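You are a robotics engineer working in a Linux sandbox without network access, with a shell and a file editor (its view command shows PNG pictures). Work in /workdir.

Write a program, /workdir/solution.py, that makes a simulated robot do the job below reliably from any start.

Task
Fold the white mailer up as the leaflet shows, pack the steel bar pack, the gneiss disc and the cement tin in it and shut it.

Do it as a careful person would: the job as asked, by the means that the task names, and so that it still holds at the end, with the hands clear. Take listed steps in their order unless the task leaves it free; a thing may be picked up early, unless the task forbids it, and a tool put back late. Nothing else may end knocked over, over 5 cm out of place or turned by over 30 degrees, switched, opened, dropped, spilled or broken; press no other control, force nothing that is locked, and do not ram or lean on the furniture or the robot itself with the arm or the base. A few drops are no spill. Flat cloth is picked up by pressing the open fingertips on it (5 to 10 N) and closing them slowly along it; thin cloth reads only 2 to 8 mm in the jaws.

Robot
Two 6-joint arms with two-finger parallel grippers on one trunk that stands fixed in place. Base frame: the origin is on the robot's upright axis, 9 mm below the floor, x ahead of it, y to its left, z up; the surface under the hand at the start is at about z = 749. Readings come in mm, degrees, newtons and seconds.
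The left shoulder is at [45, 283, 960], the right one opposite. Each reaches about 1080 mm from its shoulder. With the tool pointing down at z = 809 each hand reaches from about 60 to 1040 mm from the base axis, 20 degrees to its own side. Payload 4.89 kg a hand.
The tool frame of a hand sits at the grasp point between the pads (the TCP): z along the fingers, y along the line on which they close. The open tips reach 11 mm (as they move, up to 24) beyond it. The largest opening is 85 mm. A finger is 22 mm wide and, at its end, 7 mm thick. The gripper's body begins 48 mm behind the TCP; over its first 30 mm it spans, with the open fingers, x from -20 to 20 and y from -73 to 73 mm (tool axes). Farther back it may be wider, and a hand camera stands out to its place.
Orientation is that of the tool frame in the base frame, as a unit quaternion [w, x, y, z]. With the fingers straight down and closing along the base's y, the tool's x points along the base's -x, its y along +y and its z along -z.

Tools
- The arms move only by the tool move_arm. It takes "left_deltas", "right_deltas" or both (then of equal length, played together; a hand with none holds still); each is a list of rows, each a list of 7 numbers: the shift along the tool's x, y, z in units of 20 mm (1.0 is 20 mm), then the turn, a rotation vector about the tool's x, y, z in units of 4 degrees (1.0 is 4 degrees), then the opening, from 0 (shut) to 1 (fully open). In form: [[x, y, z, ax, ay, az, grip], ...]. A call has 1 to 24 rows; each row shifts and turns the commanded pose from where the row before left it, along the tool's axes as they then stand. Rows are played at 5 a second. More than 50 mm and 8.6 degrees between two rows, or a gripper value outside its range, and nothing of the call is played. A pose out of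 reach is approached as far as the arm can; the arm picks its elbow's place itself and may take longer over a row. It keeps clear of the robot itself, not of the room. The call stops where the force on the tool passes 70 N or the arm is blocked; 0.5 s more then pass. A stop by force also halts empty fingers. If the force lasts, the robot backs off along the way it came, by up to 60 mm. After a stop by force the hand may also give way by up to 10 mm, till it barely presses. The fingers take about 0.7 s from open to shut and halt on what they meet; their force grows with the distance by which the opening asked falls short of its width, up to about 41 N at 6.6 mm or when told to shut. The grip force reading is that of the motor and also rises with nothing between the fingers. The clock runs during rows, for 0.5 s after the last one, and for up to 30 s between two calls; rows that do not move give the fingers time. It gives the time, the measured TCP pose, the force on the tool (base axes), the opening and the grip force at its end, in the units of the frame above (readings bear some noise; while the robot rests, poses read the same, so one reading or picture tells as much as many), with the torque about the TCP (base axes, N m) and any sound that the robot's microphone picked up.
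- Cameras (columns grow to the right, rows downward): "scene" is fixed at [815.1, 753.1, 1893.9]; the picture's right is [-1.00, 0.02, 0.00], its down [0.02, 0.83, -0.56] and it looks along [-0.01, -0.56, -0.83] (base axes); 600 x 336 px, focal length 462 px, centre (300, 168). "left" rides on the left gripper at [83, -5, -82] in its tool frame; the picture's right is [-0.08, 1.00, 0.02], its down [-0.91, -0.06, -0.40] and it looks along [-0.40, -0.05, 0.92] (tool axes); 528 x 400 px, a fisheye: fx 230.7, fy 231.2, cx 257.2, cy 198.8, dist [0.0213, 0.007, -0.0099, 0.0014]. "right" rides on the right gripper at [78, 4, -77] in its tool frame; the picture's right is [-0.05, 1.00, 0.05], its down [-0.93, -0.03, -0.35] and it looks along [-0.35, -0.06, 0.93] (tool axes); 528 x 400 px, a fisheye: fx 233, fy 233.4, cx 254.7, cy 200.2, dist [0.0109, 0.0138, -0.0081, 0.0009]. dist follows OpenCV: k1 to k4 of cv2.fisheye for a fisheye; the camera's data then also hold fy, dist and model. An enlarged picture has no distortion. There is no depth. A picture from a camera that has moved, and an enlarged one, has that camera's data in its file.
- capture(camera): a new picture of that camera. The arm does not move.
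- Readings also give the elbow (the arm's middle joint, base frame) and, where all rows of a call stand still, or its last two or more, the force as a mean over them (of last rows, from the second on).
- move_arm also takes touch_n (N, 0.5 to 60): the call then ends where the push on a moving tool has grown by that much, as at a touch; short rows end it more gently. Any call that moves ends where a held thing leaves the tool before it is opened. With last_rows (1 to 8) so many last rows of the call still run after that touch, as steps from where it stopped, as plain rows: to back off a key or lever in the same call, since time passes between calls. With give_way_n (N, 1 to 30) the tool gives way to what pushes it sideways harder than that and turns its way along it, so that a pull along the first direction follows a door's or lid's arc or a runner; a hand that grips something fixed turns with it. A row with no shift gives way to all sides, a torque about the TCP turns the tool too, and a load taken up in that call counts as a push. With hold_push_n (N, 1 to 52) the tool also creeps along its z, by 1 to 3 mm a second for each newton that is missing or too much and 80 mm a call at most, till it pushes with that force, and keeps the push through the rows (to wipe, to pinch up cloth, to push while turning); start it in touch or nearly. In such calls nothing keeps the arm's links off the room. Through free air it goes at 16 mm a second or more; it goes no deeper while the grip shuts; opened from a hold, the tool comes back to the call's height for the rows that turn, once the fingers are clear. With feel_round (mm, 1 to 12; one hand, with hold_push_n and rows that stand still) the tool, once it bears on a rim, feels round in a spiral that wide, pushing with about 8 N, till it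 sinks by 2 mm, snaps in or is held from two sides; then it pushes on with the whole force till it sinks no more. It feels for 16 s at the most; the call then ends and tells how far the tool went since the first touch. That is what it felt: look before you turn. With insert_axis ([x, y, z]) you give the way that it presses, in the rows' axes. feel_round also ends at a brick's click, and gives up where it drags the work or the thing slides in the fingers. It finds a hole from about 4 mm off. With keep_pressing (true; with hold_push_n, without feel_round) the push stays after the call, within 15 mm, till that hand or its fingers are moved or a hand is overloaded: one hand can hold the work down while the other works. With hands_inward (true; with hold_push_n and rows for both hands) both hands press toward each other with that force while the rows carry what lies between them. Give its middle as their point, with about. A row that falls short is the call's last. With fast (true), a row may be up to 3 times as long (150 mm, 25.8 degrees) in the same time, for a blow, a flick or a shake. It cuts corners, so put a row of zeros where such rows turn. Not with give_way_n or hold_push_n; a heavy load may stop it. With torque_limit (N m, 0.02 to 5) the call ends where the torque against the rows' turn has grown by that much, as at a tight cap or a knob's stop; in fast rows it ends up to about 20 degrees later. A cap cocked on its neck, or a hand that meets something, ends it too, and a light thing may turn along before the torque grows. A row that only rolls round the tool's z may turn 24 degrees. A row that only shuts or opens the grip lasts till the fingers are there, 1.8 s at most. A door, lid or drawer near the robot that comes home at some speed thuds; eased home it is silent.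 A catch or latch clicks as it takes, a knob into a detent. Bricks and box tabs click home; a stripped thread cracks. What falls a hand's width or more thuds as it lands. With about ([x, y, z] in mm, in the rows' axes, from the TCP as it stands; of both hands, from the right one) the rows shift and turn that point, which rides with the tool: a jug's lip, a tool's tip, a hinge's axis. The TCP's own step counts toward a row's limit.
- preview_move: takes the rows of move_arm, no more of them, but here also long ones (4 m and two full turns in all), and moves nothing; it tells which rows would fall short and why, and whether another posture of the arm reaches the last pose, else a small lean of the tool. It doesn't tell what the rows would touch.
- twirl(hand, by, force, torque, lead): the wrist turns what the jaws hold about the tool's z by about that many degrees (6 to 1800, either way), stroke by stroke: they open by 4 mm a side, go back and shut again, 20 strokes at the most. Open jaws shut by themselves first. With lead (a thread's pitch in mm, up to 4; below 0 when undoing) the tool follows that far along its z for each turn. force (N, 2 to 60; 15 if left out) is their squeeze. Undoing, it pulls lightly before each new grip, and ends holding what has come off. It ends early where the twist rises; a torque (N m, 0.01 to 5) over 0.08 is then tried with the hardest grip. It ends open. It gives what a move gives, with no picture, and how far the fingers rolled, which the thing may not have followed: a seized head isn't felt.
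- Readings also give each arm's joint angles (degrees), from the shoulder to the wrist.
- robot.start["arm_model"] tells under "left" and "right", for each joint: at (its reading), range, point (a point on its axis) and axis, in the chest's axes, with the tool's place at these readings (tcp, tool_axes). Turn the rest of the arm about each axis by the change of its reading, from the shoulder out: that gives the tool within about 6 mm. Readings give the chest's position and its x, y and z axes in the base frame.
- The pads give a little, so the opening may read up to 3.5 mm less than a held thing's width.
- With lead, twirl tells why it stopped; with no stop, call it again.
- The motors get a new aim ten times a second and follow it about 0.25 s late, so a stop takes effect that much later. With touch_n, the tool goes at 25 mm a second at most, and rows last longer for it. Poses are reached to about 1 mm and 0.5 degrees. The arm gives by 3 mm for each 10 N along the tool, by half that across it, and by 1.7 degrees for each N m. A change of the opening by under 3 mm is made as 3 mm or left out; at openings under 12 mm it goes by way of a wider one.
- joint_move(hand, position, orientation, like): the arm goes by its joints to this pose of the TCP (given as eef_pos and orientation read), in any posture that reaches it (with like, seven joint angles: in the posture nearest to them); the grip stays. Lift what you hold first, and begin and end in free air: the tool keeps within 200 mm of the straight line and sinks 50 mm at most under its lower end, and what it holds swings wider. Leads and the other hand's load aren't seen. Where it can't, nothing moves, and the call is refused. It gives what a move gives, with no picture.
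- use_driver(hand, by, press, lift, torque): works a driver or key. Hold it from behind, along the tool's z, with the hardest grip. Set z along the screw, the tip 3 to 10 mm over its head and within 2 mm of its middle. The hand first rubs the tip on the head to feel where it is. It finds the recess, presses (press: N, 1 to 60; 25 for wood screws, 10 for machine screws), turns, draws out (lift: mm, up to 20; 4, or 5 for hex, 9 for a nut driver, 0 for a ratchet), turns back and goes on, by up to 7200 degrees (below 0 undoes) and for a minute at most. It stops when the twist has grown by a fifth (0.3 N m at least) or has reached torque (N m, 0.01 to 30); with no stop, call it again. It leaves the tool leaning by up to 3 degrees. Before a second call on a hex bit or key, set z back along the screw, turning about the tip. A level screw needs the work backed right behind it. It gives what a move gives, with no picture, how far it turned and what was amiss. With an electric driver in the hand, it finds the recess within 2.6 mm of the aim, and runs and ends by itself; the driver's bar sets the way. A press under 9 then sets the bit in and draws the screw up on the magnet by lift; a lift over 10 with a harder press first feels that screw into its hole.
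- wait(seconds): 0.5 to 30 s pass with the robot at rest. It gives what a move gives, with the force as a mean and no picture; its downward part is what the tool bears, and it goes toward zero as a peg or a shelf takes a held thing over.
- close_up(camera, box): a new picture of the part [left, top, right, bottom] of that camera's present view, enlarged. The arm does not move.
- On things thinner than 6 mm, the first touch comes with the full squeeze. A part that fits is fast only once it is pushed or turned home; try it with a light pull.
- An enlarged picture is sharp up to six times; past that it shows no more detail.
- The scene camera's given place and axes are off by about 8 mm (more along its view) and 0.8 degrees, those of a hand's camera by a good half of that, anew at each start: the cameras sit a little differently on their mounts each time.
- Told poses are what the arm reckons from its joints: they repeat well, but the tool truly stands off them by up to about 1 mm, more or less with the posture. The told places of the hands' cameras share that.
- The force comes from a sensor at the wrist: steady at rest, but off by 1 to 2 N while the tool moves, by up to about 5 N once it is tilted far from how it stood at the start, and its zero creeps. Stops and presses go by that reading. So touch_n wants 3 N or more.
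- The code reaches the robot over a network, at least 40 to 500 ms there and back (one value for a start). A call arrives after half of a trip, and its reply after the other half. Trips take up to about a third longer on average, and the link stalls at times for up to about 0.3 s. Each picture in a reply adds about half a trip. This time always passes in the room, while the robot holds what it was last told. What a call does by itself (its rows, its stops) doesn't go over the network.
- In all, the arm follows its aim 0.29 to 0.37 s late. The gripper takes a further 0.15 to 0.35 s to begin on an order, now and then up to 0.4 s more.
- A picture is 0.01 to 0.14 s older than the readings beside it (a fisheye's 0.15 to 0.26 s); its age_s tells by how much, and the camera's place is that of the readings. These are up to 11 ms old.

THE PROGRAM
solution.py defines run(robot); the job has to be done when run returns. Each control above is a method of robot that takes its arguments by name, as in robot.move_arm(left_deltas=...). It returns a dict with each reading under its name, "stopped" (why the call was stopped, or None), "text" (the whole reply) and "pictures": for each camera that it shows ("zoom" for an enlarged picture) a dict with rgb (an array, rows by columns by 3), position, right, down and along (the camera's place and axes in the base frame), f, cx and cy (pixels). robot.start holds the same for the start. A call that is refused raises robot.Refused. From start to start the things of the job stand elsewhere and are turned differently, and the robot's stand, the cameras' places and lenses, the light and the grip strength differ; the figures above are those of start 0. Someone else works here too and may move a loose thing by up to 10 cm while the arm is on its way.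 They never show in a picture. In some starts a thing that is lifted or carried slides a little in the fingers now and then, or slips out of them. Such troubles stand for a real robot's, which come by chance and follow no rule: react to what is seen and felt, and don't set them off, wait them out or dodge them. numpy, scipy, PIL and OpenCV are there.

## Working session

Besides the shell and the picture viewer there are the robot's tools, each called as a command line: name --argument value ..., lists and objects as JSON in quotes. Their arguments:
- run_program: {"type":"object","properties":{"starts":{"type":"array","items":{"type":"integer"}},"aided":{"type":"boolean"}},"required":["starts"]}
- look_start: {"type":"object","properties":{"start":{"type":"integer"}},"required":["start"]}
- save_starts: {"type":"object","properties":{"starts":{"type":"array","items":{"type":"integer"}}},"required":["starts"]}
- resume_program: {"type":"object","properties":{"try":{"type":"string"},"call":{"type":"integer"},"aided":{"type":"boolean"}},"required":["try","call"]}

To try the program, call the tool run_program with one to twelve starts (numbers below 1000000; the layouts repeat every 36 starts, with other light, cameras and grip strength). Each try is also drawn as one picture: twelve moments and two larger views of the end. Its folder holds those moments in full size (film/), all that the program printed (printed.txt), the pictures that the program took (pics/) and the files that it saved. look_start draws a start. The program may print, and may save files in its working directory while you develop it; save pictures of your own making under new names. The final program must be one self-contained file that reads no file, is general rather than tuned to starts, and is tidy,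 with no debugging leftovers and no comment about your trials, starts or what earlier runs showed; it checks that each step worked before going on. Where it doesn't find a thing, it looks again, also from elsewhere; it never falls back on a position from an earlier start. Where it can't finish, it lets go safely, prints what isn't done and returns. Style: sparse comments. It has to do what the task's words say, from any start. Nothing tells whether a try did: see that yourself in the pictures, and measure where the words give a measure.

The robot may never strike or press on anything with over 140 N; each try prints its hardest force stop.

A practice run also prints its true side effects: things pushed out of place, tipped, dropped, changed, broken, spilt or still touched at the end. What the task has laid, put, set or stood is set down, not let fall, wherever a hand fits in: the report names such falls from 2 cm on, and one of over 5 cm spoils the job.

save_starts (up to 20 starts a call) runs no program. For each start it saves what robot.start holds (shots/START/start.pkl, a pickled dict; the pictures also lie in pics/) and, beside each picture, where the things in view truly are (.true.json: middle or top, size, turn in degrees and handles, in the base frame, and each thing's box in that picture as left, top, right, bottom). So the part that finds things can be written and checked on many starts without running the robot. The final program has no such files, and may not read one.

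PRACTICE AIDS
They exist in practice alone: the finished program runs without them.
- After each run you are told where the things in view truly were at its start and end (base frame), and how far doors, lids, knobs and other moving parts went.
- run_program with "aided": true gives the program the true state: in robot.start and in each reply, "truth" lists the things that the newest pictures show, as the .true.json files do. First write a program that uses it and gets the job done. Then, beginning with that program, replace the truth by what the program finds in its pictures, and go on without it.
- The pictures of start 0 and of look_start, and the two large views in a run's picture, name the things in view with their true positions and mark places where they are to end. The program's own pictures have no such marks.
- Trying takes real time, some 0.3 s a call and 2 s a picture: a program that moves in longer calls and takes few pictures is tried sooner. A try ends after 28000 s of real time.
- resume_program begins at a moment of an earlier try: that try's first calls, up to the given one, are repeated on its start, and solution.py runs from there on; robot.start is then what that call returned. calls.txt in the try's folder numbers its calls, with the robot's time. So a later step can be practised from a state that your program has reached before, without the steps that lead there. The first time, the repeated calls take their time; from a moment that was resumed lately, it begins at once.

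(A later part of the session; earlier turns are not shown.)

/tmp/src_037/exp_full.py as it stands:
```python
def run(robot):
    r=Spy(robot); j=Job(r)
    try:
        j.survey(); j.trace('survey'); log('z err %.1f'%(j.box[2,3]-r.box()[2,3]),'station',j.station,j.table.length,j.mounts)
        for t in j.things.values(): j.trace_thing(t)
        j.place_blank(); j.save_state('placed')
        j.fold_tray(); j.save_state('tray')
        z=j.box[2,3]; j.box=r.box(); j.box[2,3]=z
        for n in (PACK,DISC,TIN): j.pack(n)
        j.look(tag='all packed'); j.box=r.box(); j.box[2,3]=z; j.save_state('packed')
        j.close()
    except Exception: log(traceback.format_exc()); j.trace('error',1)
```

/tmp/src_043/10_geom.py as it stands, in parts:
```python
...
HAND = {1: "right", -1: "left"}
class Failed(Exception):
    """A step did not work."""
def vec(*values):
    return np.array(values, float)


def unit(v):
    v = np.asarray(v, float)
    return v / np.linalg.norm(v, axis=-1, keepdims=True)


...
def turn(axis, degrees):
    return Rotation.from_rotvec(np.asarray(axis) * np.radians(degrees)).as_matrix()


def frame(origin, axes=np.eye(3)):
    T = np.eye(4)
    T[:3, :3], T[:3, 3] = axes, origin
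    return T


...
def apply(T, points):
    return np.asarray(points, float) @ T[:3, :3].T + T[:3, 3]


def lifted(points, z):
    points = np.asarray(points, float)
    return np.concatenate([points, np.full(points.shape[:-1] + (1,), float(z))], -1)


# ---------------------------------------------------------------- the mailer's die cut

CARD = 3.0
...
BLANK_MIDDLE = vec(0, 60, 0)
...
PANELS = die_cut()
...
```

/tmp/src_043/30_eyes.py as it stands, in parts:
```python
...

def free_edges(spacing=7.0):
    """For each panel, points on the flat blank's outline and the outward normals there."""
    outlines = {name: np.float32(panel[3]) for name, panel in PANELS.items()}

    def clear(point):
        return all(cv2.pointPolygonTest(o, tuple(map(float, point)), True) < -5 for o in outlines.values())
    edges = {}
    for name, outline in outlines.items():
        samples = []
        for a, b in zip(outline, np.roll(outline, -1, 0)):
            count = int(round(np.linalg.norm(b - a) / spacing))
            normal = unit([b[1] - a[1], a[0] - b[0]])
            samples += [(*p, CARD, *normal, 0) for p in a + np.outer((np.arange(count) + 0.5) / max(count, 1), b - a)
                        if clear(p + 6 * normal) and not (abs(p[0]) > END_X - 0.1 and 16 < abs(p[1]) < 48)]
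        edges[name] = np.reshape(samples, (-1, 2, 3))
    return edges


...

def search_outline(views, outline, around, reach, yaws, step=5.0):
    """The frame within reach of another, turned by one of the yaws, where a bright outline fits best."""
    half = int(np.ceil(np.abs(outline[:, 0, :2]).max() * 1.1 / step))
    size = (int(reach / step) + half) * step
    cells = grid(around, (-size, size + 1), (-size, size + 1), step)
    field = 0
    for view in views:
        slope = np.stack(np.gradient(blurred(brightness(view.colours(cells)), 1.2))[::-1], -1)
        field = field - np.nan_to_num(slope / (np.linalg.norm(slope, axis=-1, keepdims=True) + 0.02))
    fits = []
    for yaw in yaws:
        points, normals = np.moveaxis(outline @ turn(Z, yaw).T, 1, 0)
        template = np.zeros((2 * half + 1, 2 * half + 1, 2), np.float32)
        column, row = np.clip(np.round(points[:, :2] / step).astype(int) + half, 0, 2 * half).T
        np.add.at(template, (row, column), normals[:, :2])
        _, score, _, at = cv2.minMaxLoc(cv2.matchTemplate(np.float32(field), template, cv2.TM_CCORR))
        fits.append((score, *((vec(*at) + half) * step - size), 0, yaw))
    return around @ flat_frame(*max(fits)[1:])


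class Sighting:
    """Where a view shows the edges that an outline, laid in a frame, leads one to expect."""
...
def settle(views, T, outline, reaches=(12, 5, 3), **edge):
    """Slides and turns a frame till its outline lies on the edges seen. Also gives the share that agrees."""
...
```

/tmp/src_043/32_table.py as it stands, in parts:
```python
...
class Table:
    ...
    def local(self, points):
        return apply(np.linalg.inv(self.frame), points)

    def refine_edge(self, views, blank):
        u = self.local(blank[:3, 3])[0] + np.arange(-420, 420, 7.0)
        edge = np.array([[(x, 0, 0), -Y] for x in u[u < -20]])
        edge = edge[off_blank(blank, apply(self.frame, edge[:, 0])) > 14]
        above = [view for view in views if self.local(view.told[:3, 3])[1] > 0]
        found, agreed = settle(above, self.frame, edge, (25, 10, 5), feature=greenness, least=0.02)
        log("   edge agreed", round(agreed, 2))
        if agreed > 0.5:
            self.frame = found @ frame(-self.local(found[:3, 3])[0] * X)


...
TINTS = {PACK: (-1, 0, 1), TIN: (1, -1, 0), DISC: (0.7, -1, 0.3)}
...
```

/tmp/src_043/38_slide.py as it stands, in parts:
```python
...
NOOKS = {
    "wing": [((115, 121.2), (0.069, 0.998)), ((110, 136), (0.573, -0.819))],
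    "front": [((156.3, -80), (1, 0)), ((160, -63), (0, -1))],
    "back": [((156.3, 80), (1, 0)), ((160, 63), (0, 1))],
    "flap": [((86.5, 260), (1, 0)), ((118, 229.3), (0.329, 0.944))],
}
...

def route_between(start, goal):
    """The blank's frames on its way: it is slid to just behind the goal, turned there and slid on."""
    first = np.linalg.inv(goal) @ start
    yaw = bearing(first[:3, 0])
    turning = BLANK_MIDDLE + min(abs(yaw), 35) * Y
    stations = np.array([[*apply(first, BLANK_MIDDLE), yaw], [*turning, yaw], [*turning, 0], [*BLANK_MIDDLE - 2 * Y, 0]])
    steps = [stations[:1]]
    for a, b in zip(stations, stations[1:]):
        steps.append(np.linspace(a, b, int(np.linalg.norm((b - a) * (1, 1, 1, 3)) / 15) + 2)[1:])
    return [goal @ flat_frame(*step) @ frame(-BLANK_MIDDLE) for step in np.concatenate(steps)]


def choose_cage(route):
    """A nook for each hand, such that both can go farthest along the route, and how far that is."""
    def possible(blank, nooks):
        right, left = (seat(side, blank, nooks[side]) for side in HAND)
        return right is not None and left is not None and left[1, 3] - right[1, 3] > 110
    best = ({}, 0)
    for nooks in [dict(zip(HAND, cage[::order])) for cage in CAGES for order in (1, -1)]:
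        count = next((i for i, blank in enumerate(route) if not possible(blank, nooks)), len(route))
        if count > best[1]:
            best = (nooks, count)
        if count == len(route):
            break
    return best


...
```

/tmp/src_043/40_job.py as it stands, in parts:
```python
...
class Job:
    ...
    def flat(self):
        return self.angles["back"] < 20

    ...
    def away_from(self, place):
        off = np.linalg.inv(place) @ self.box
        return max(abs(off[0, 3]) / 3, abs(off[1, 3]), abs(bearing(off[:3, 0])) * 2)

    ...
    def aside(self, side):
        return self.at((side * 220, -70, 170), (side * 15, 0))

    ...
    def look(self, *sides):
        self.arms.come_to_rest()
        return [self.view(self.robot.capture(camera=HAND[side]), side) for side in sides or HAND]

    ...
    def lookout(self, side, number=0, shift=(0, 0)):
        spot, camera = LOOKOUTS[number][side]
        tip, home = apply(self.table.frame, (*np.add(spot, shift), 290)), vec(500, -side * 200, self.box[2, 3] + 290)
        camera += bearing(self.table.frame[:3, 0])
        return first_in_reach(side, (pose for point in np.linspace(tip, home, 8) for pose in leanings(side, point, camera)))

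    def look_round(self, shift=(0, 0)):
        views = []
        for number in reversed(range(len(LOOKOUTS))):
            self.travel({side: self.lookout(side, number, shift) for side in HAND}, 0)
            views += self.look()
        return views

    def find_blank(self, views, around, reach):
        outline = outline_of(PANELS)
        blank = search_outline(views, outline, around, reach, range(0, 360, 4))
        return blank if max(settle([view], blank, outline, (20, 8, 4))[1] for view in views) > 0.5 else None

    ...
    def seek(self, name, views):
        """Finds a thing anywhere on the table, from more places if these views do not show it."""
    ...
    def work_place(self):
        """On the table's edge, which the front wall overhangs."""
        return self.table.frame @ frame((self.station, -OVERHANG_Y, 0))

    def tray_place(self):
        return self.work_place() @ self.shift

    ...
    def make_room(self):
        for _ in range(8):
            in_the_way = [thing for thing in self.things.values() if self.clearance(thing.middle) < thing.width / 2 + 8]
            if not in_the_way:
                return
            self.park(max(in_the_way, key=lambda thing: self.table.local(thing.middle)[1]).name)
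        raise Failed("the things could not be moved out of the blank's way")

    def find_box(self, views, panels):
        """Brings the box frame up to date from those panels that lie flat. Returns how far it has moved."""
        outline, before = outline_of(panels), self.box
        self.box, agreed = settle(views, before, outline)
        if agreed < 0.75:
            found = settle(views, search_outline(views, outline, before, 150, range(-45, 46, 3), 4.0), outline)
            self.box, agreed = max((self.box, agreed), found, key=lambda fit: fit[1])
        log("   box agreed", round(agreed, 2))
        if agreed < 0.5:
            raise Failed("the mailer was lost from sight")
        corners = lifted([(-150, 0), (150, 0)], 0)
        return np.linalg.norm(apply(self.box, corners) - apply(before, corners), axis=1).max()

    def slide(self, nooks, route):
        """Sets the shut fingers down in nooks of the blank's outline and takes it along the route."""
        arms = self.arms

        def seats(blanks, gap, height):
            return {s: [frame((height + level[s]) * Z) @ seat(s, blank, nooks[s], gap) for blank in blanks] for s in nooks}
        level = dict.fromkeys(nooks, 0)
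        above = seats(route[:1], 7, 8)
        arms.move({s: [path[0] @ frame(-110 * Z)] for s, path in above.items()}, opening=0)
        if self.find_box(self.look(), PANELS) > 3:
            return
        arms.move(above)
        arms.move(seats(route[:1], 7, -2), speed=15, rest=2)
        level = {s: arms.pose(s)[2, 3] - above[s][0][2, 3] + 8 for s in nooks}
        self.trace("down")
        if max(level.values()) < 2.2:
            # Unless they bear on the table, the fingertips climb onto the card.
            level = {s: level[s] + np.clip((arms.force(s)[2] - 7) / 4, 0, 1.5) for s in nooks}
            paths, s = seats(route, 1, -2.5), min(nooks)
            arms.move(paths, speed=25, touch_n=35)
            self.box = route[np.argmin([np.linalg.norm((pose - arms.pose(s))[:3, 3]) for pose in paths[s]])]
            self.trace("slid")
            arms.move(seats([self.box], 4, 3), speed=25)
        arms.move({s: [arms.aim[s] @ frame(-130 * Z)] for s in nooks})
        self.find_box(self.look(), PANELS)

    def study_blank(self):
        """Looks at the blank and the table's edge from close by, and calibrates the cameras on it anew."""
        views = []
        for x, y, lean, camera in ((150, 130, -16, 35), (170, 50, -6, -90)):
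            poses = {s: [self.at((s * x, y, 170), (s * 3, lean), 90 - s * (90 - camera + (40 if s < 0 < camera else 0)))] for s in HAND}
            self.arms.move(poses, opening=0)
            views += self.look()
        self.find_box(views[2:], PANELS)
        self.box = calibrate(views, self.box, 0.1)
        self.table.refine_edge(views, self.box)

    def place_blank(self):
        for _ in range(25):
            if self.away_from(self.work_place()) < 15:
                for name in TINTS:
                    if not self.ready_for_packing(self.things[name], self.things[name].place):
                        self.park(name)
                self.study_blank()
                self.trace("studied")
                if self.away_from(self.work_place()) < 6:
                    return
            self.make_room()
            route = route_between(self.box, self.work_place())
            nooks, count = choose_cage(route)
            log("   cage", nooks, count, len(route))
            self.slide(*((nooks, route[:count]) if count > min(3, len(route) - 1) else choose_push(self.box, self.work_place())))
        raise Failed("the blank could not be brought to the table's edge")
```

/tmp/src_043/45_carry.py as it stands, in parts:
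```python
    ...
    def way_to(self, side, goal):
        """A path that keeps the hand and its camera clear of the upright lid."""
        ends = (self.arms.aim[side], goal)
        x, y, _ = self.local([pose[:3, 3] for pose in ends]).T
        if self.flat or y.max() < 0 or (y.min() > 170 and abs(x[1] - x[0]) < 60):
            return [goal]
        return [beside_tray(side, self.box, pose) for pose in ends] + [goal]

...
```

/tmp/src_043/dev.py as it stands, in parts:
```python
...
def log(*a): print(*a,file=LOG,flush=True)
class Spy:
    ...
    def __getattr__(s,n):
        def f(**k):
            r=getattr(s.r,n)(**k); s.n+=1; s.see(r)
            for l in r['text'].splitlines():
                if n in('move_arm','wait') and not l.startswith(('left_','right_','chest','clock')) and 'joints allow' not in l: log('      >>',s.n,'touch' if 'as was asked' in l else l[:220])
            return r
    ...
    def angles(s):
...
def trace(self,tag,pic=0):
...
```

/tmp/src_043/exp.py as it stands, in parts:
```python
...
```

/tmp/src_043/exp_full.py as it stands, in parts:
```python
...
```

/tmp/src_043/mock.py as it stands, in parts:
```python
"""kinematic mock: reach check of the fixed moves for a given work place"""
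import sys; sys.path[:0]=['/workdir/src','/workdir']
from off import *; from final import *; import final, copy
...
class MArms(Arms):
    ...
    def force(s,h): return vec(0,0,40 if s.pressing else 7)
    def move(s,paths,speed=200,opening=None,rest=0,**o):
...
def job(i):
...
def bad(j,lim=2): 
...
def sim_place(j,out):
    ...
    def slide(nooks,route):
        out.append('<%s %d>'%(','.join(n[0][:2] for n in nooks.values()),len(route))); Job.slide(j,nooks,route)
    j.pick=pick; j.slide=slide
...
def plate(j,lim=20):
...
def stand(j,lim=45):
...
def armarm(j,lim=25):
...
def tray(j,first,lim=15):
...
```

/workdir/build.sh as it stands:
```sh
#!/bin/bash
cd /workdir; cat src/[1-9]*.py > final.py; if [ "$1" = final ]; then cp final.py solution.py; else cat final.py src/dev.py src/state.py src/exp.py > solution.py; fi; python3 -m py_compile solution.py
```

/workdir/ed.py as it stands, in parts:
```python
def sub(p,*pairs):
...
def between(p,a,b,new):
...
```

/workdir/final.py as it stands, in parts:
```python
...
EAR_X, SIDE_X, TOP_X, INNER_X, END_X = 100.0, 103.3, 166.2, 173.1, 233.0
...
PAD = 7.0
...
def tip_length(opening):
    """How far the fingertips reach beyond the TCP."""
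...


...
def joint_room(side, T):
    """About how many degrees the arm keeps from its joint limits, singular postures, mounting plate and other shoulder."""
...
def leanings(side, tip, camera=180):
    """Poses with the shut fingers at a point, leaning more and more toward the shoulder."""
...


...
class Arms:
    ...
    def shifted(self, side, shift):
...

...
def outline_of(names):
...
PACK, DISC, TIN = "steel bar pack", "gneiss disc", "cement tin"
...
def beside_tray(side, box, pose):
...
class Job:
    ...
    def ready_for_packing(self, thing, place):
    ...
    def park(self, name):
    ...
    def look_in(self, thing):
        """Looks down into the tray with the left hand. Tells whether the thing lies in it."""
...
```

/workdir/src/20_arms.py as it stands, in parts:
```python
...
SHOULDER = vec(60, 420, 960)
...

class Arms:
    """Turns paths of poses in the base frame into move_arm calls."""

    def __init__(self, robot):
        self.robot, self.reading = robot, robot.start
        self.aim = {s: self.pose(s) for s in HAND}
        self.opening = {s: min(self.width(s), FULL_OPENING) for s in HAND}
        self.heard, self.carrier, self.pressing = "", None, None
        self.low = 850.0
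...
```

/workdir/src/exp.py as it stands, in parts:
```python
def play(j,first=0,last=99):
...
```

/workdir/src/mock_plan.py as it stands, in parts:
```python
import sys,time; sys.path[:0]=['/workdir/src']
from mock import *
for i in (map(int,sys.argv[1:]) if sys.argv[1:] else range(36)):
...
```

```bash
cd /workdir
sed -i "s/and 'joints allow' not in l:/and 'joints allow' not in l and 'stops so far' not in l:/" src/dev.py; python3 - <<'E'
import sys; sys.path.insert(0,'/workdir')
from ed import *
between('38_slide.py','CAGES = ','def route_between','''# A hold is such a corner on either side, or a made-up one on top of the blank.
HOLDS = {(name, s): np.array(edges) * (s, 1) for name, edges in NOOKS.items() for s in HAND}
HOLDS |= {("top", a): vec([(106, 0), (0.7, 0.7)], [(106, 0), (0.7, -0.7)]) @ turn(Z, -a)[:2, :2] + (BLANK_MIDDLE[:2], (0, 0))
          for a in range(0, 360, 45)}
ON_TOP = [(("top", a), ("top", a + 180)) for a in range(0, 180, 45)]
IN_NOOKS = [(("wing", 1), ("wing", -1))] + [(("front", s), (other, -s)) for other in ("wing", "flap", "back") for s in HAND]
FINGERTIP = np.stack(np.meshgrid(np.linspace(-11, 11, 23), np.linspace(-PAD, PAD, 15), (0, -1.5, -3)), -1).reshape(-1, 3)


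def seat(side, blank, hold, gap=0):
    """The pose with the shut fingers standing in a hold, a gap from both its edges; None if out of reach."""
    points, normals = np.moveaxis(HOLDS[hold], 1, 0)
    edges, height = (points * normals).sum(1), CARD * (hold[0] == "top")
    out = blank[:3, :2] @ np.linalg.solve(normals, (1, 1))
    for pose in leanings(side, apply(blank, (*np.linalg.solve(normals, edges + 12), 0))):
        tip = (FINGERTIP + tip_length(0) * Z) @ (blank[:3, :3].T @ pose[:3, :3]).T
        foot = tip[tip[:, 2] <= tip[:, 2].min() + CARD, :2]
        pose[:3, 3] = apply(blank, (*np.linalg.solve(normals, edges - (foot @ normals.T).min(0)), height - tip[:, 2].min()))
        if joint_room(side, np.array([pose, frame(7 * out) @ pose @ frame(-130 * Z)])).min() > 3:
            return frame(gap * out) @ pose
    return None


def apart(first, second):
    """How far the mailer's sides move from one frame to the other."""
    return np.linalg.norm(apply(first - second, [(-150, 0, 0), (150, 0, 0)]), axis=1).max()


''')
between('38_slide.py','def choose_cage',None,'''def choose_holds(route, pairs, table):
    """A hold for each hand, such that both can go farthest along the route, and how far that is."""
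    def possible(blank, holds):
        right, left = poses = [seat(side, blank, holds[side]) for side in HAND]
        return all(pose is not None and table.bears(apply(pose, tip_length(0) * Z)) for pose in poses) and left[1, 3] - right[1, 3] > 110
    best = ({}, 0)
    for holds in [dict(zip(HAND, pair[::order])) for pair in pairs for order in (1, -1)]:
        count = next((i for i, blank in enumerate(route) if not possible(blank, holds)), len(route))
        if count > best[1]:
            best = (holds, count)
        if count == len(route):
            break
    return best


def choose_push(blank, goal, pairs):
    """For a blank that only the left hand reaches: a hold from which to push it through its middle, and its way."""
    options = []
    for hold in dict.fromkeys(itertools.chain(*pairs)):
        pose = seat(-1, blank, hold)
        if pose is not None:
            way = unit((apply(blank, BLANK_MIDDLE) - apply(pose, tip_length(0) * Z)) * (1, 1, 0))
            route = [frame(distance * way) @ blank for distance in range(0, 91, 15)]
            if all(seat(-1, step, hold) is not None for step in route):
                options.append((way @ (apply(goal, BLANK_MIDDLE) - apply(blank, BLANK_MIDDLE)), {-1: hold}, route))
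    if not options:
        raise Failed("the blank is out of reach")
    return max(options, key=lambda option: option[0])[1:]
''')
sub('32_table.py',('''    def refine_edge(''','''    def bears(self, point):
        u, v, _ = self.local(point)
        return min(-u, v) > 12

    def refine_edge('''))
sub('40_job.py',('''        corners = lifted([(-150, 0), (150, 0)], 0)
        return np.linalg.norm(apply(self.box, corners) - apply(before, corners), axis=1).max()
''','''        return apart(self.box, before)
'''))
between('10_geom.py','def lifted','# ------','')
between('40_job.py','    def slide(','    def study_blank','''    def slide(self, holds, route):
        """Sets the shut fingers down in these holds and takes the blank along the route. Tells whether it followed."""
        arms, level = self.arms, dict.fromkeys(holds, 0)

        def seats(blanks, gap, height):
            return {s: [frame((height + level[s]) * Z) @ seat(s, blank, holds[s], gap) for blank in blanks] for s in holds}
        above = seats(route[:1], 7, 8)
        arms.move({s: [path[0] @ frame(-110 * Z)] for s, path in above.items()}, opening=0)
        if self.find_box(self.look()) > 3:
            return None
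        arms.move(above)
        arms.move(seats(route[:1], 7, -2), speed=15, rest=2)
        level = {s: arms.pose(s)[2, 3] - above[s][0][2, 3] + 8 for s in holds}
        self.trace("down")
        stuck = False
        if max(level.values()) < 2.2:
            level = {s: level[s] + np.clip((arms.force(s)[2] - 7) / 4, 0, 1.5) for s in holds}
            s = min(holds)
            paths, stuck = seats(route, *((7, -4) if holds[s][0] == "top" else (1, -2.5))), True
            with contextlib.suppress(Failed):
                stuck = arms.move(paths, speed=25, touch_n=25)
            self.box = route[np.argmin([np.linalg.norm((pose - arms.pose(s))[:3, 3]) for pose in paths[s]])]
            self.trace("slid")
            arms.move({s: [arms.shifted(s, 7 * Z)] for s in holds}, speed=25)
        arms.move({s: [arms.aim[s] @ frame(-130 * Z)] for s in holds})
        allowed = max(apart(route[0], self.box) / 2, 10)
        return self.find_box(self.look()) < allowed and not stuck

''')
between('40_job.py','    def place_blank',None,'''    def place_blank(self):
        """Drags the blank by pressing on it or, if the pads slip on the card, pushes it by its nooks."""
        pairs, spare, followed = ON_TOP, IN_NOOKS, False
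        for _ in range(25):
            if self.away_from(self.work_place()) < 15:
                for name in TINTS:
                    if not self.ready_for_packing(self.things[name], self.things[name].place):
                        self.park(name)
                self.study_blank()
                self.trace("studied")
                if self.away_from(self.work_place()) < 6:
                    return
            self.make_room()
            route = route_between(self.box, self.work_place())[:None if followed else 5]
            holds, count = choose_holds(route, pairs, self.table)
            log("   holds", holds, count, len(route))
            followed = self.slide(*((holds, route[:count]) if count > min(3, len(route) - 1) else choose_push(self.box, self.work_place(), pairs)))
            log("   followed", followed)
            if followed is False:
                pairs, spare = spare, pairs
        raise Failed("the blank could not be brought to the table's edge")
''')
sub('40_job.py',('''    def find_box(self, views, panels):
        """Brings the box frame up to date from those panels that lie flat. Returns how far it has moved."""
        outline, before = outline_of(panels), self.box''','''    def find_box(self, views):
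        """Brings the flat blank's frame up to date. Returns how far it has moved."""
        outline, before = outline_of(PANELS), self.box'''),('self.find_box(views[2:], PANELS)','self.find_box(views[2:])'),
('return self.find_box(self.look()) < allowed and not stuck','return bool(self.find_box(self.look()) < allowed and not stuck)'))
sub('mock.py',('''Job.slide(j,nooks,route)''','''return Job.slide(j,nooks,route)'''),('''n[0][:2] for n''','''n[0][:2]+str(n[1]) for n'''))
E
grep -n 'lifted(\|outline_of' src/[1-9]*.py | cut -c1-120; ./build.sh; python3 src/mock_plan.py | sed 's/\[[^]]*\]//g' | cut -c1-250
```

```text
src/30_eyes.py:97:def outline_of(names):
src/30_eyes.py:162:    outline, height = outline_of(PANELS), T[2, 3]
src/40_job.py:65:        outline = outline_of(PANELS)
src/40_job.py:175:        outline, before = outline_of(PANELS), self.box
0 Rdisc/0 Rtin/0 <to0,to180 5> Lpack/-28 <to0,to180 4> | Lpack/15 Rdisc/15 Rtin/15 0s ##     
1 Rtin/0 Ldisc/15 <to0,to180 5> <to0,to180 5> | Rpack/15 Ldisc/15 Rtin/15 0s ##     
2 Rpack/0 Rtin/0 <to180,to0 5> <to90,to270 37> <to0,to180 9> | Rpack/15 Ldisc/15 Rtin/15 0s ##     
3 Rdisc/0 Ltin/0 <to0,to180 5> | Rpack/15 Rdisc/15 Ltin/15 0s ##     
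4 Rpack/0 <to0,to180 5> <to0,to180 8> | Rpack/15 Rdisc/15 Ltin/15 0s ##     
5 Rpack/0 Rdisc/0 <to45,to225 5> <to45,to225 15> | Rpack/15 Rdisc/15 Ltin/15 0s ##     
6 Rtin/0 Rdisc/0 <to0,to180 5> <to0,to180 5> Lpack/-28 | Lpack/15 Rdisc/15 Rtin/15 0s ##     
7 Ldisc/0 Ltin/0 <to0,to180 5> <to0,to180 28> | Lpack/15 Rdisc/15 Ltin/15 0s ##     
8 Rtin/0 <to0,to180 5> <to0,to180 8> | Rpack/15 Ldisc/15 Rtin/15 0s ##     
9 Rpack/0 Rtin/0 <to0,to180 5> <to0,to180 12> | Rpack/15 Ldisc/15 Rtin/15 0s ##     
10 Rtin/0 Rdisc/0 <to0,to180 5> <to0,to180 5> | Lpack/15 Rdisc/15 Rtin/15 0s ##     
11 Rdisc/0 Rpack/0 <to45,to225 5> <to45,to225 19> | Rpack/15 Rdisc/15 Ltin/15 0s ##     
12 Rpack/0 Rdisc/0 <to0,to180 5> <to0,to180 8> Ltin/-40 | Rpack/15 Rdisc/15 Ltin/15 0s ##     
13 Rpack/0 Rtin/0 <to0,to180 5> | Rpack/15 Ldisc/15 Rtin/15 0s ##     
14 Rtin/0 Rdisc/0 <to0,to180 5> <to0,to180 20> | Lpack/15 Rdisc/15 Rtin/15 0s ##     
15 Rpack/0 Ldisc/0 <to0,to180 5> <to0,to180 21> | Rpack/15 Ldisc/15 Ltin/15 0s ##     
16 Rtin/0 <to0,to180 5> <to0,to180 4> | Lpack/15 Rdisc/15 Rtin/15 0s ##     
17 Rpack/0 Rdisc/0 <to45,to225 5> <to0,to180 8> Ltin/-40 | Rpack/15 Rdisc/15 Ltin/15 0s ##     
18 Rtin/0 <to0,to180 5> <to0,to180 8> | Lpack/15 Rdisc/15 Rtin/15 0s ##     
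19 Rtin/0 Rdisc/0 <to0,to180 5> <to0,to180 12> | Lpack/15 Rdisc/15 Rtin/15 0s ##     
20 Rdisc/0 Rtin/0 <to45,to225 5> <to45,to225 9> Lpack/24 | Lpack/15 Rdisc/15 Rtin/15 0s ##     
21 Rdisc/0 Rpack/0 <to0,to180 5> <to0,to180 17> | Rpack/15 Rdisc/15 Ltin/15 0s ##     
22 Lpack/24 Rtin/0 <to0,to180 5> <to0,to180 5> | Lpack/15 Rdisc/15 Rtin/15 0s ##     
23 Rpack/0 Rtin/0 <to0,to180 5> <to0,to180 7> | Rpack/15 Ldisc/15 Rtin/15 0s ##     
24 Rpack/0 Rtin/0 <to0,to180 5> <to0,to180 5> | Rpack/15 Ldisc/15 Rtin/15 0s ##     
25 Rtin/0 Rdisc/0 <to0,to180 5> <to0,to180 11> | Lpack/15 Rdisc/15 Rtin/15 0s ##     
26 Rpack/0 <to0,to180 5> <to0,to180 6> | Rpack/15 Rdisc/15 Ltin/15 0s ##     
27 Lpack/0 Ldisc/0 <to270,to90 5> <to315,to135 41> | Lpack/15 Ldisc/15 Ltin/15 0s ##     
28 Rtin/0 Lpack/0 <to0,to180 5> <to0,to180 22> | Rpack/15 Ldisc/15 Rtin/15 0s ##     
29 Lpack/0 Ltin/0 <to0,to180 5> <to0,to180 24> | Lpack/15 Ldisc/15 Rtin/15 0s ##   put_in:1641l/stand 18  
30 Rtin/0 Ldisc/0 <to180,to0 5> <to270,to90 44> <to0,to180 14> | Lpack/15 Ldisc/15 Rtin/15 0s ##     
31 Rtin/0 Rpack/0 <to0,to180 5> <to0,to180 17> | Rpack/15 Ldisc/15 Rtin/15 0s ##     
32 Rpack/0 Rdisc/0 <to0,to180 5> <to0,to180 6> | Rpack/15 Rdisc/15 Ltin/15 0s ##     
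33 Rdisc/0 Rtin/0 <to0,to180 5> <to0,to180 6> | Lpack/15 Rdisc/15 Rtin/15 0s ##     
34 Rdisc/0 Rpack/0 <to0,to180 5> Ltin/24 | Rpack/15 Rdisc/15 Ltin/15 0s ##     
35 Ltin/0 Rdisc/0 <to0,to180 5> <to0,to180 35> | Lpack/15 Rdisc/15 Ltin/15 0s ##     
```

```bash
cd /workdir && python3 - <<'E'
import sys; sys.path.insert(0,'/workdir')
from ed import *
sub('20_arms.py',('''class Arms:''','''def within_reach(side, pose):
    """The pose, with the wrist leaning further toward the shoulder if the arm needs that."""
    axis = unit(np.cross(Z, SHOULDER * (1, -side, 1) - pose[:3, 3]))
    poses = np.array([frame(pose[:3, 3], turn(axis, lean) @ pose[:3, :3]) for lean in range(0, 26, 5)])
    return poses[np.minimum(joint_room(side, poses), 8).argmax()]


class Arms:'''))
sub('45_carry.py',('[beside_tray(side, self.box, pose) for pose in ends]','[within_reach(side, beside_tray(side, self.box, pose)) for pose in ends]'))
between('30_eyes.py','def free_edges','def search_outline','''def blank_outline(spacing=7.0):
    """Points on the flat blank's outline, each with the outward normal there."""
    outlines = [np.float32(panel[3]) for panel in PANELS.values()]

    def clear(point):
        return all(cv2.pointPolygonTest(outline, tuple(map(float, point)), True) < -5 for outline in outlines)
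    samples = []
    for outline in outlines:
        for a, b in zip(outline, np.roll(outline, -1, 0)):
            count = int(round(np.linalg.norm(b - a) / spacing))
            normal = unit([b[1] - a[1], a[0] - b[0]])
            samples += [(*p, CARD, *normal, 0) for p in a + np.outer((np.arange(count) + 0.5) / max(count, 1), b - a)
                        if clear(p + 6 * normal) and not (abs(p[0]) > END_X - 0.1 and 16 < abs(p[1]) < 48)]
    return np.reshape(samples, (-1, 2, 3))


OUTLINE = blank_outline()


''')
sub('30_eyes.py',('''def search_outline(views, outline, around, reach, yaws, step=5.0):
    """The frame within reach of another, turned by one of the yaws, where a bright outline fits best."""
    half = int(np.ceil(np.abs(outline[''','''def search_outline(views, around, reach, yaws, step=5.0):
    """The frame within reach of another, turned by one of the yaws, where the blank's outline fits best."""
    half = int(np.ceil(np.abs(OUTLINE['''),('np.moveaxis(outline @ turn','np.moveaxis(OUTLINE @ turn'),
('''    outline, height = outline_of(PANELS), T[2, 3]
    for reach in (20, 10, 5, 3):
        seen = [Sighting(view, T, outline, reach)''','''    height = T[2, 3]
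    for reach in (20, 10, 5, 3):
        seen = [Sighting(view, T, OUTLINE, reach)'''))
sub('40_job.py',('''        outline = outline_of(PANELS)
        blank = search_outline(views, outline, around''','''        blank = search_outline(views, around'''),('settle([view], blank, outline,','settle([view], blank, OUTLINE,'),
('''        outline, before = outline_of(PANELS), self.box
        self.box, agreed = settle(views, before, outline)''','''        before = self.box
        self.box, agreed = settle(views, before, OUTLINE)'''),('search_outline(views, outline, before, 150, range(-45, 46, 3), 4.0), outline)','search_outline(views, before, 150, range(-45, 46, 3), 4.0), OUTLINE)'))
E
cat > src/mock_rec.py <<'E'
import sys; sys.path[:0]=['/workdir/src']
from mock import *
for i in (map(int,sys.argv[1:]) if sys.argv[1:] else range(36)):
    j=job(i); j.angles.update(clr.TRAY); j.box=j.tray_place(); j.arms.aim={h:j.aside(h) for h in HAND}; o=[]
    for n,f in (('in',lambda:j.look_in(j.things[TIN])),('wd',j.withdraw),('r1',lambda:j.look_round((-70,60))),('r2',lambda:j.look_round((90,-50))),('insp',j.inspect),('wd2',j.withdraw)):
        j.arms.rec=[]; f(); t=' '.join(x for x in(bad(j,0),plate(j),stand(j,25),armarm(j),tray(j,0,8)) if x)
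        if t: o.append(n+': '+re.sub(r'travel:\d+','',t))
    if o: print(i,' | '.join(o))
E
./build.sh; (python3 src/mock_rec.py | cut -c1-200 > /tmp/o1 &) ; sed 's/^from mock import \*/from mock import *; final.ON_TOP=IN_NOOKS/' src/mock_plan.py > /tmp/mp2.py; python3 /tmp/mp2.py | sed 's/\[[^]]*\]//g; s/ [LR][a-z]*\/[-0-9]*//g' | cut -c1-150 | grep -v '^[0-9]* <wi1,wi-1 5>\( <wi1,wi-1 [0-9]*>\)\? | 0s ## *$'; sleep 20; cat /tmp/o1
```

```text
2 <wi-1,wi1 5> <wi-1,fr1 22> <wi1,fr-1 23> <wi1,wi-1 4> | 0s ##     
5 <wi1,fr-1 5> <wi1,fr-1 14> <wi1,wi-1 4> | 0s ##     
7 <fr1,wi-1 5> <wi1,wi-1 28> | 0s ##     
11 <wi1,fr-1 5> <wi1,fr-1 18> <wi1,wi-1 4> | 0s ##     
20 <wi1,fr-1 5> <wi1,fr-1 8> <wi1,wi-1 4> | 0s ##     
27 <fr1,wi-1 5> <fr1,wi-1 40> <wi1,wi-1 4> | 0s ##     
29 <wi1,wi-1 5> <wi1,wi-1 24> | 0s ##   put_in:1641l/stand 18  
30 <wi-1,wi1 5> <fr-1,wi1 34> <fr1,wi-1 23> <wi1,wi-1 4> | 0s ##     
35 <fr1,wi-1 5> <wi1,wi-1 35> | 0s ##     
```

```bash
cd /workdir && sleep 60; pgrep -f mock_rec; cat /tmp/o1; cat src/play.py > src/exp.py; cat >> src/exp.py <<'E'
def run(robot):
    play(Job(Spy(robot)),0,3)
E
./build.sh
```

```text
(no output)
```

```bash
cd /workdir && cp src/exp_full.py src/exp.py && ./build.sh
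```

```text
(no output)
```

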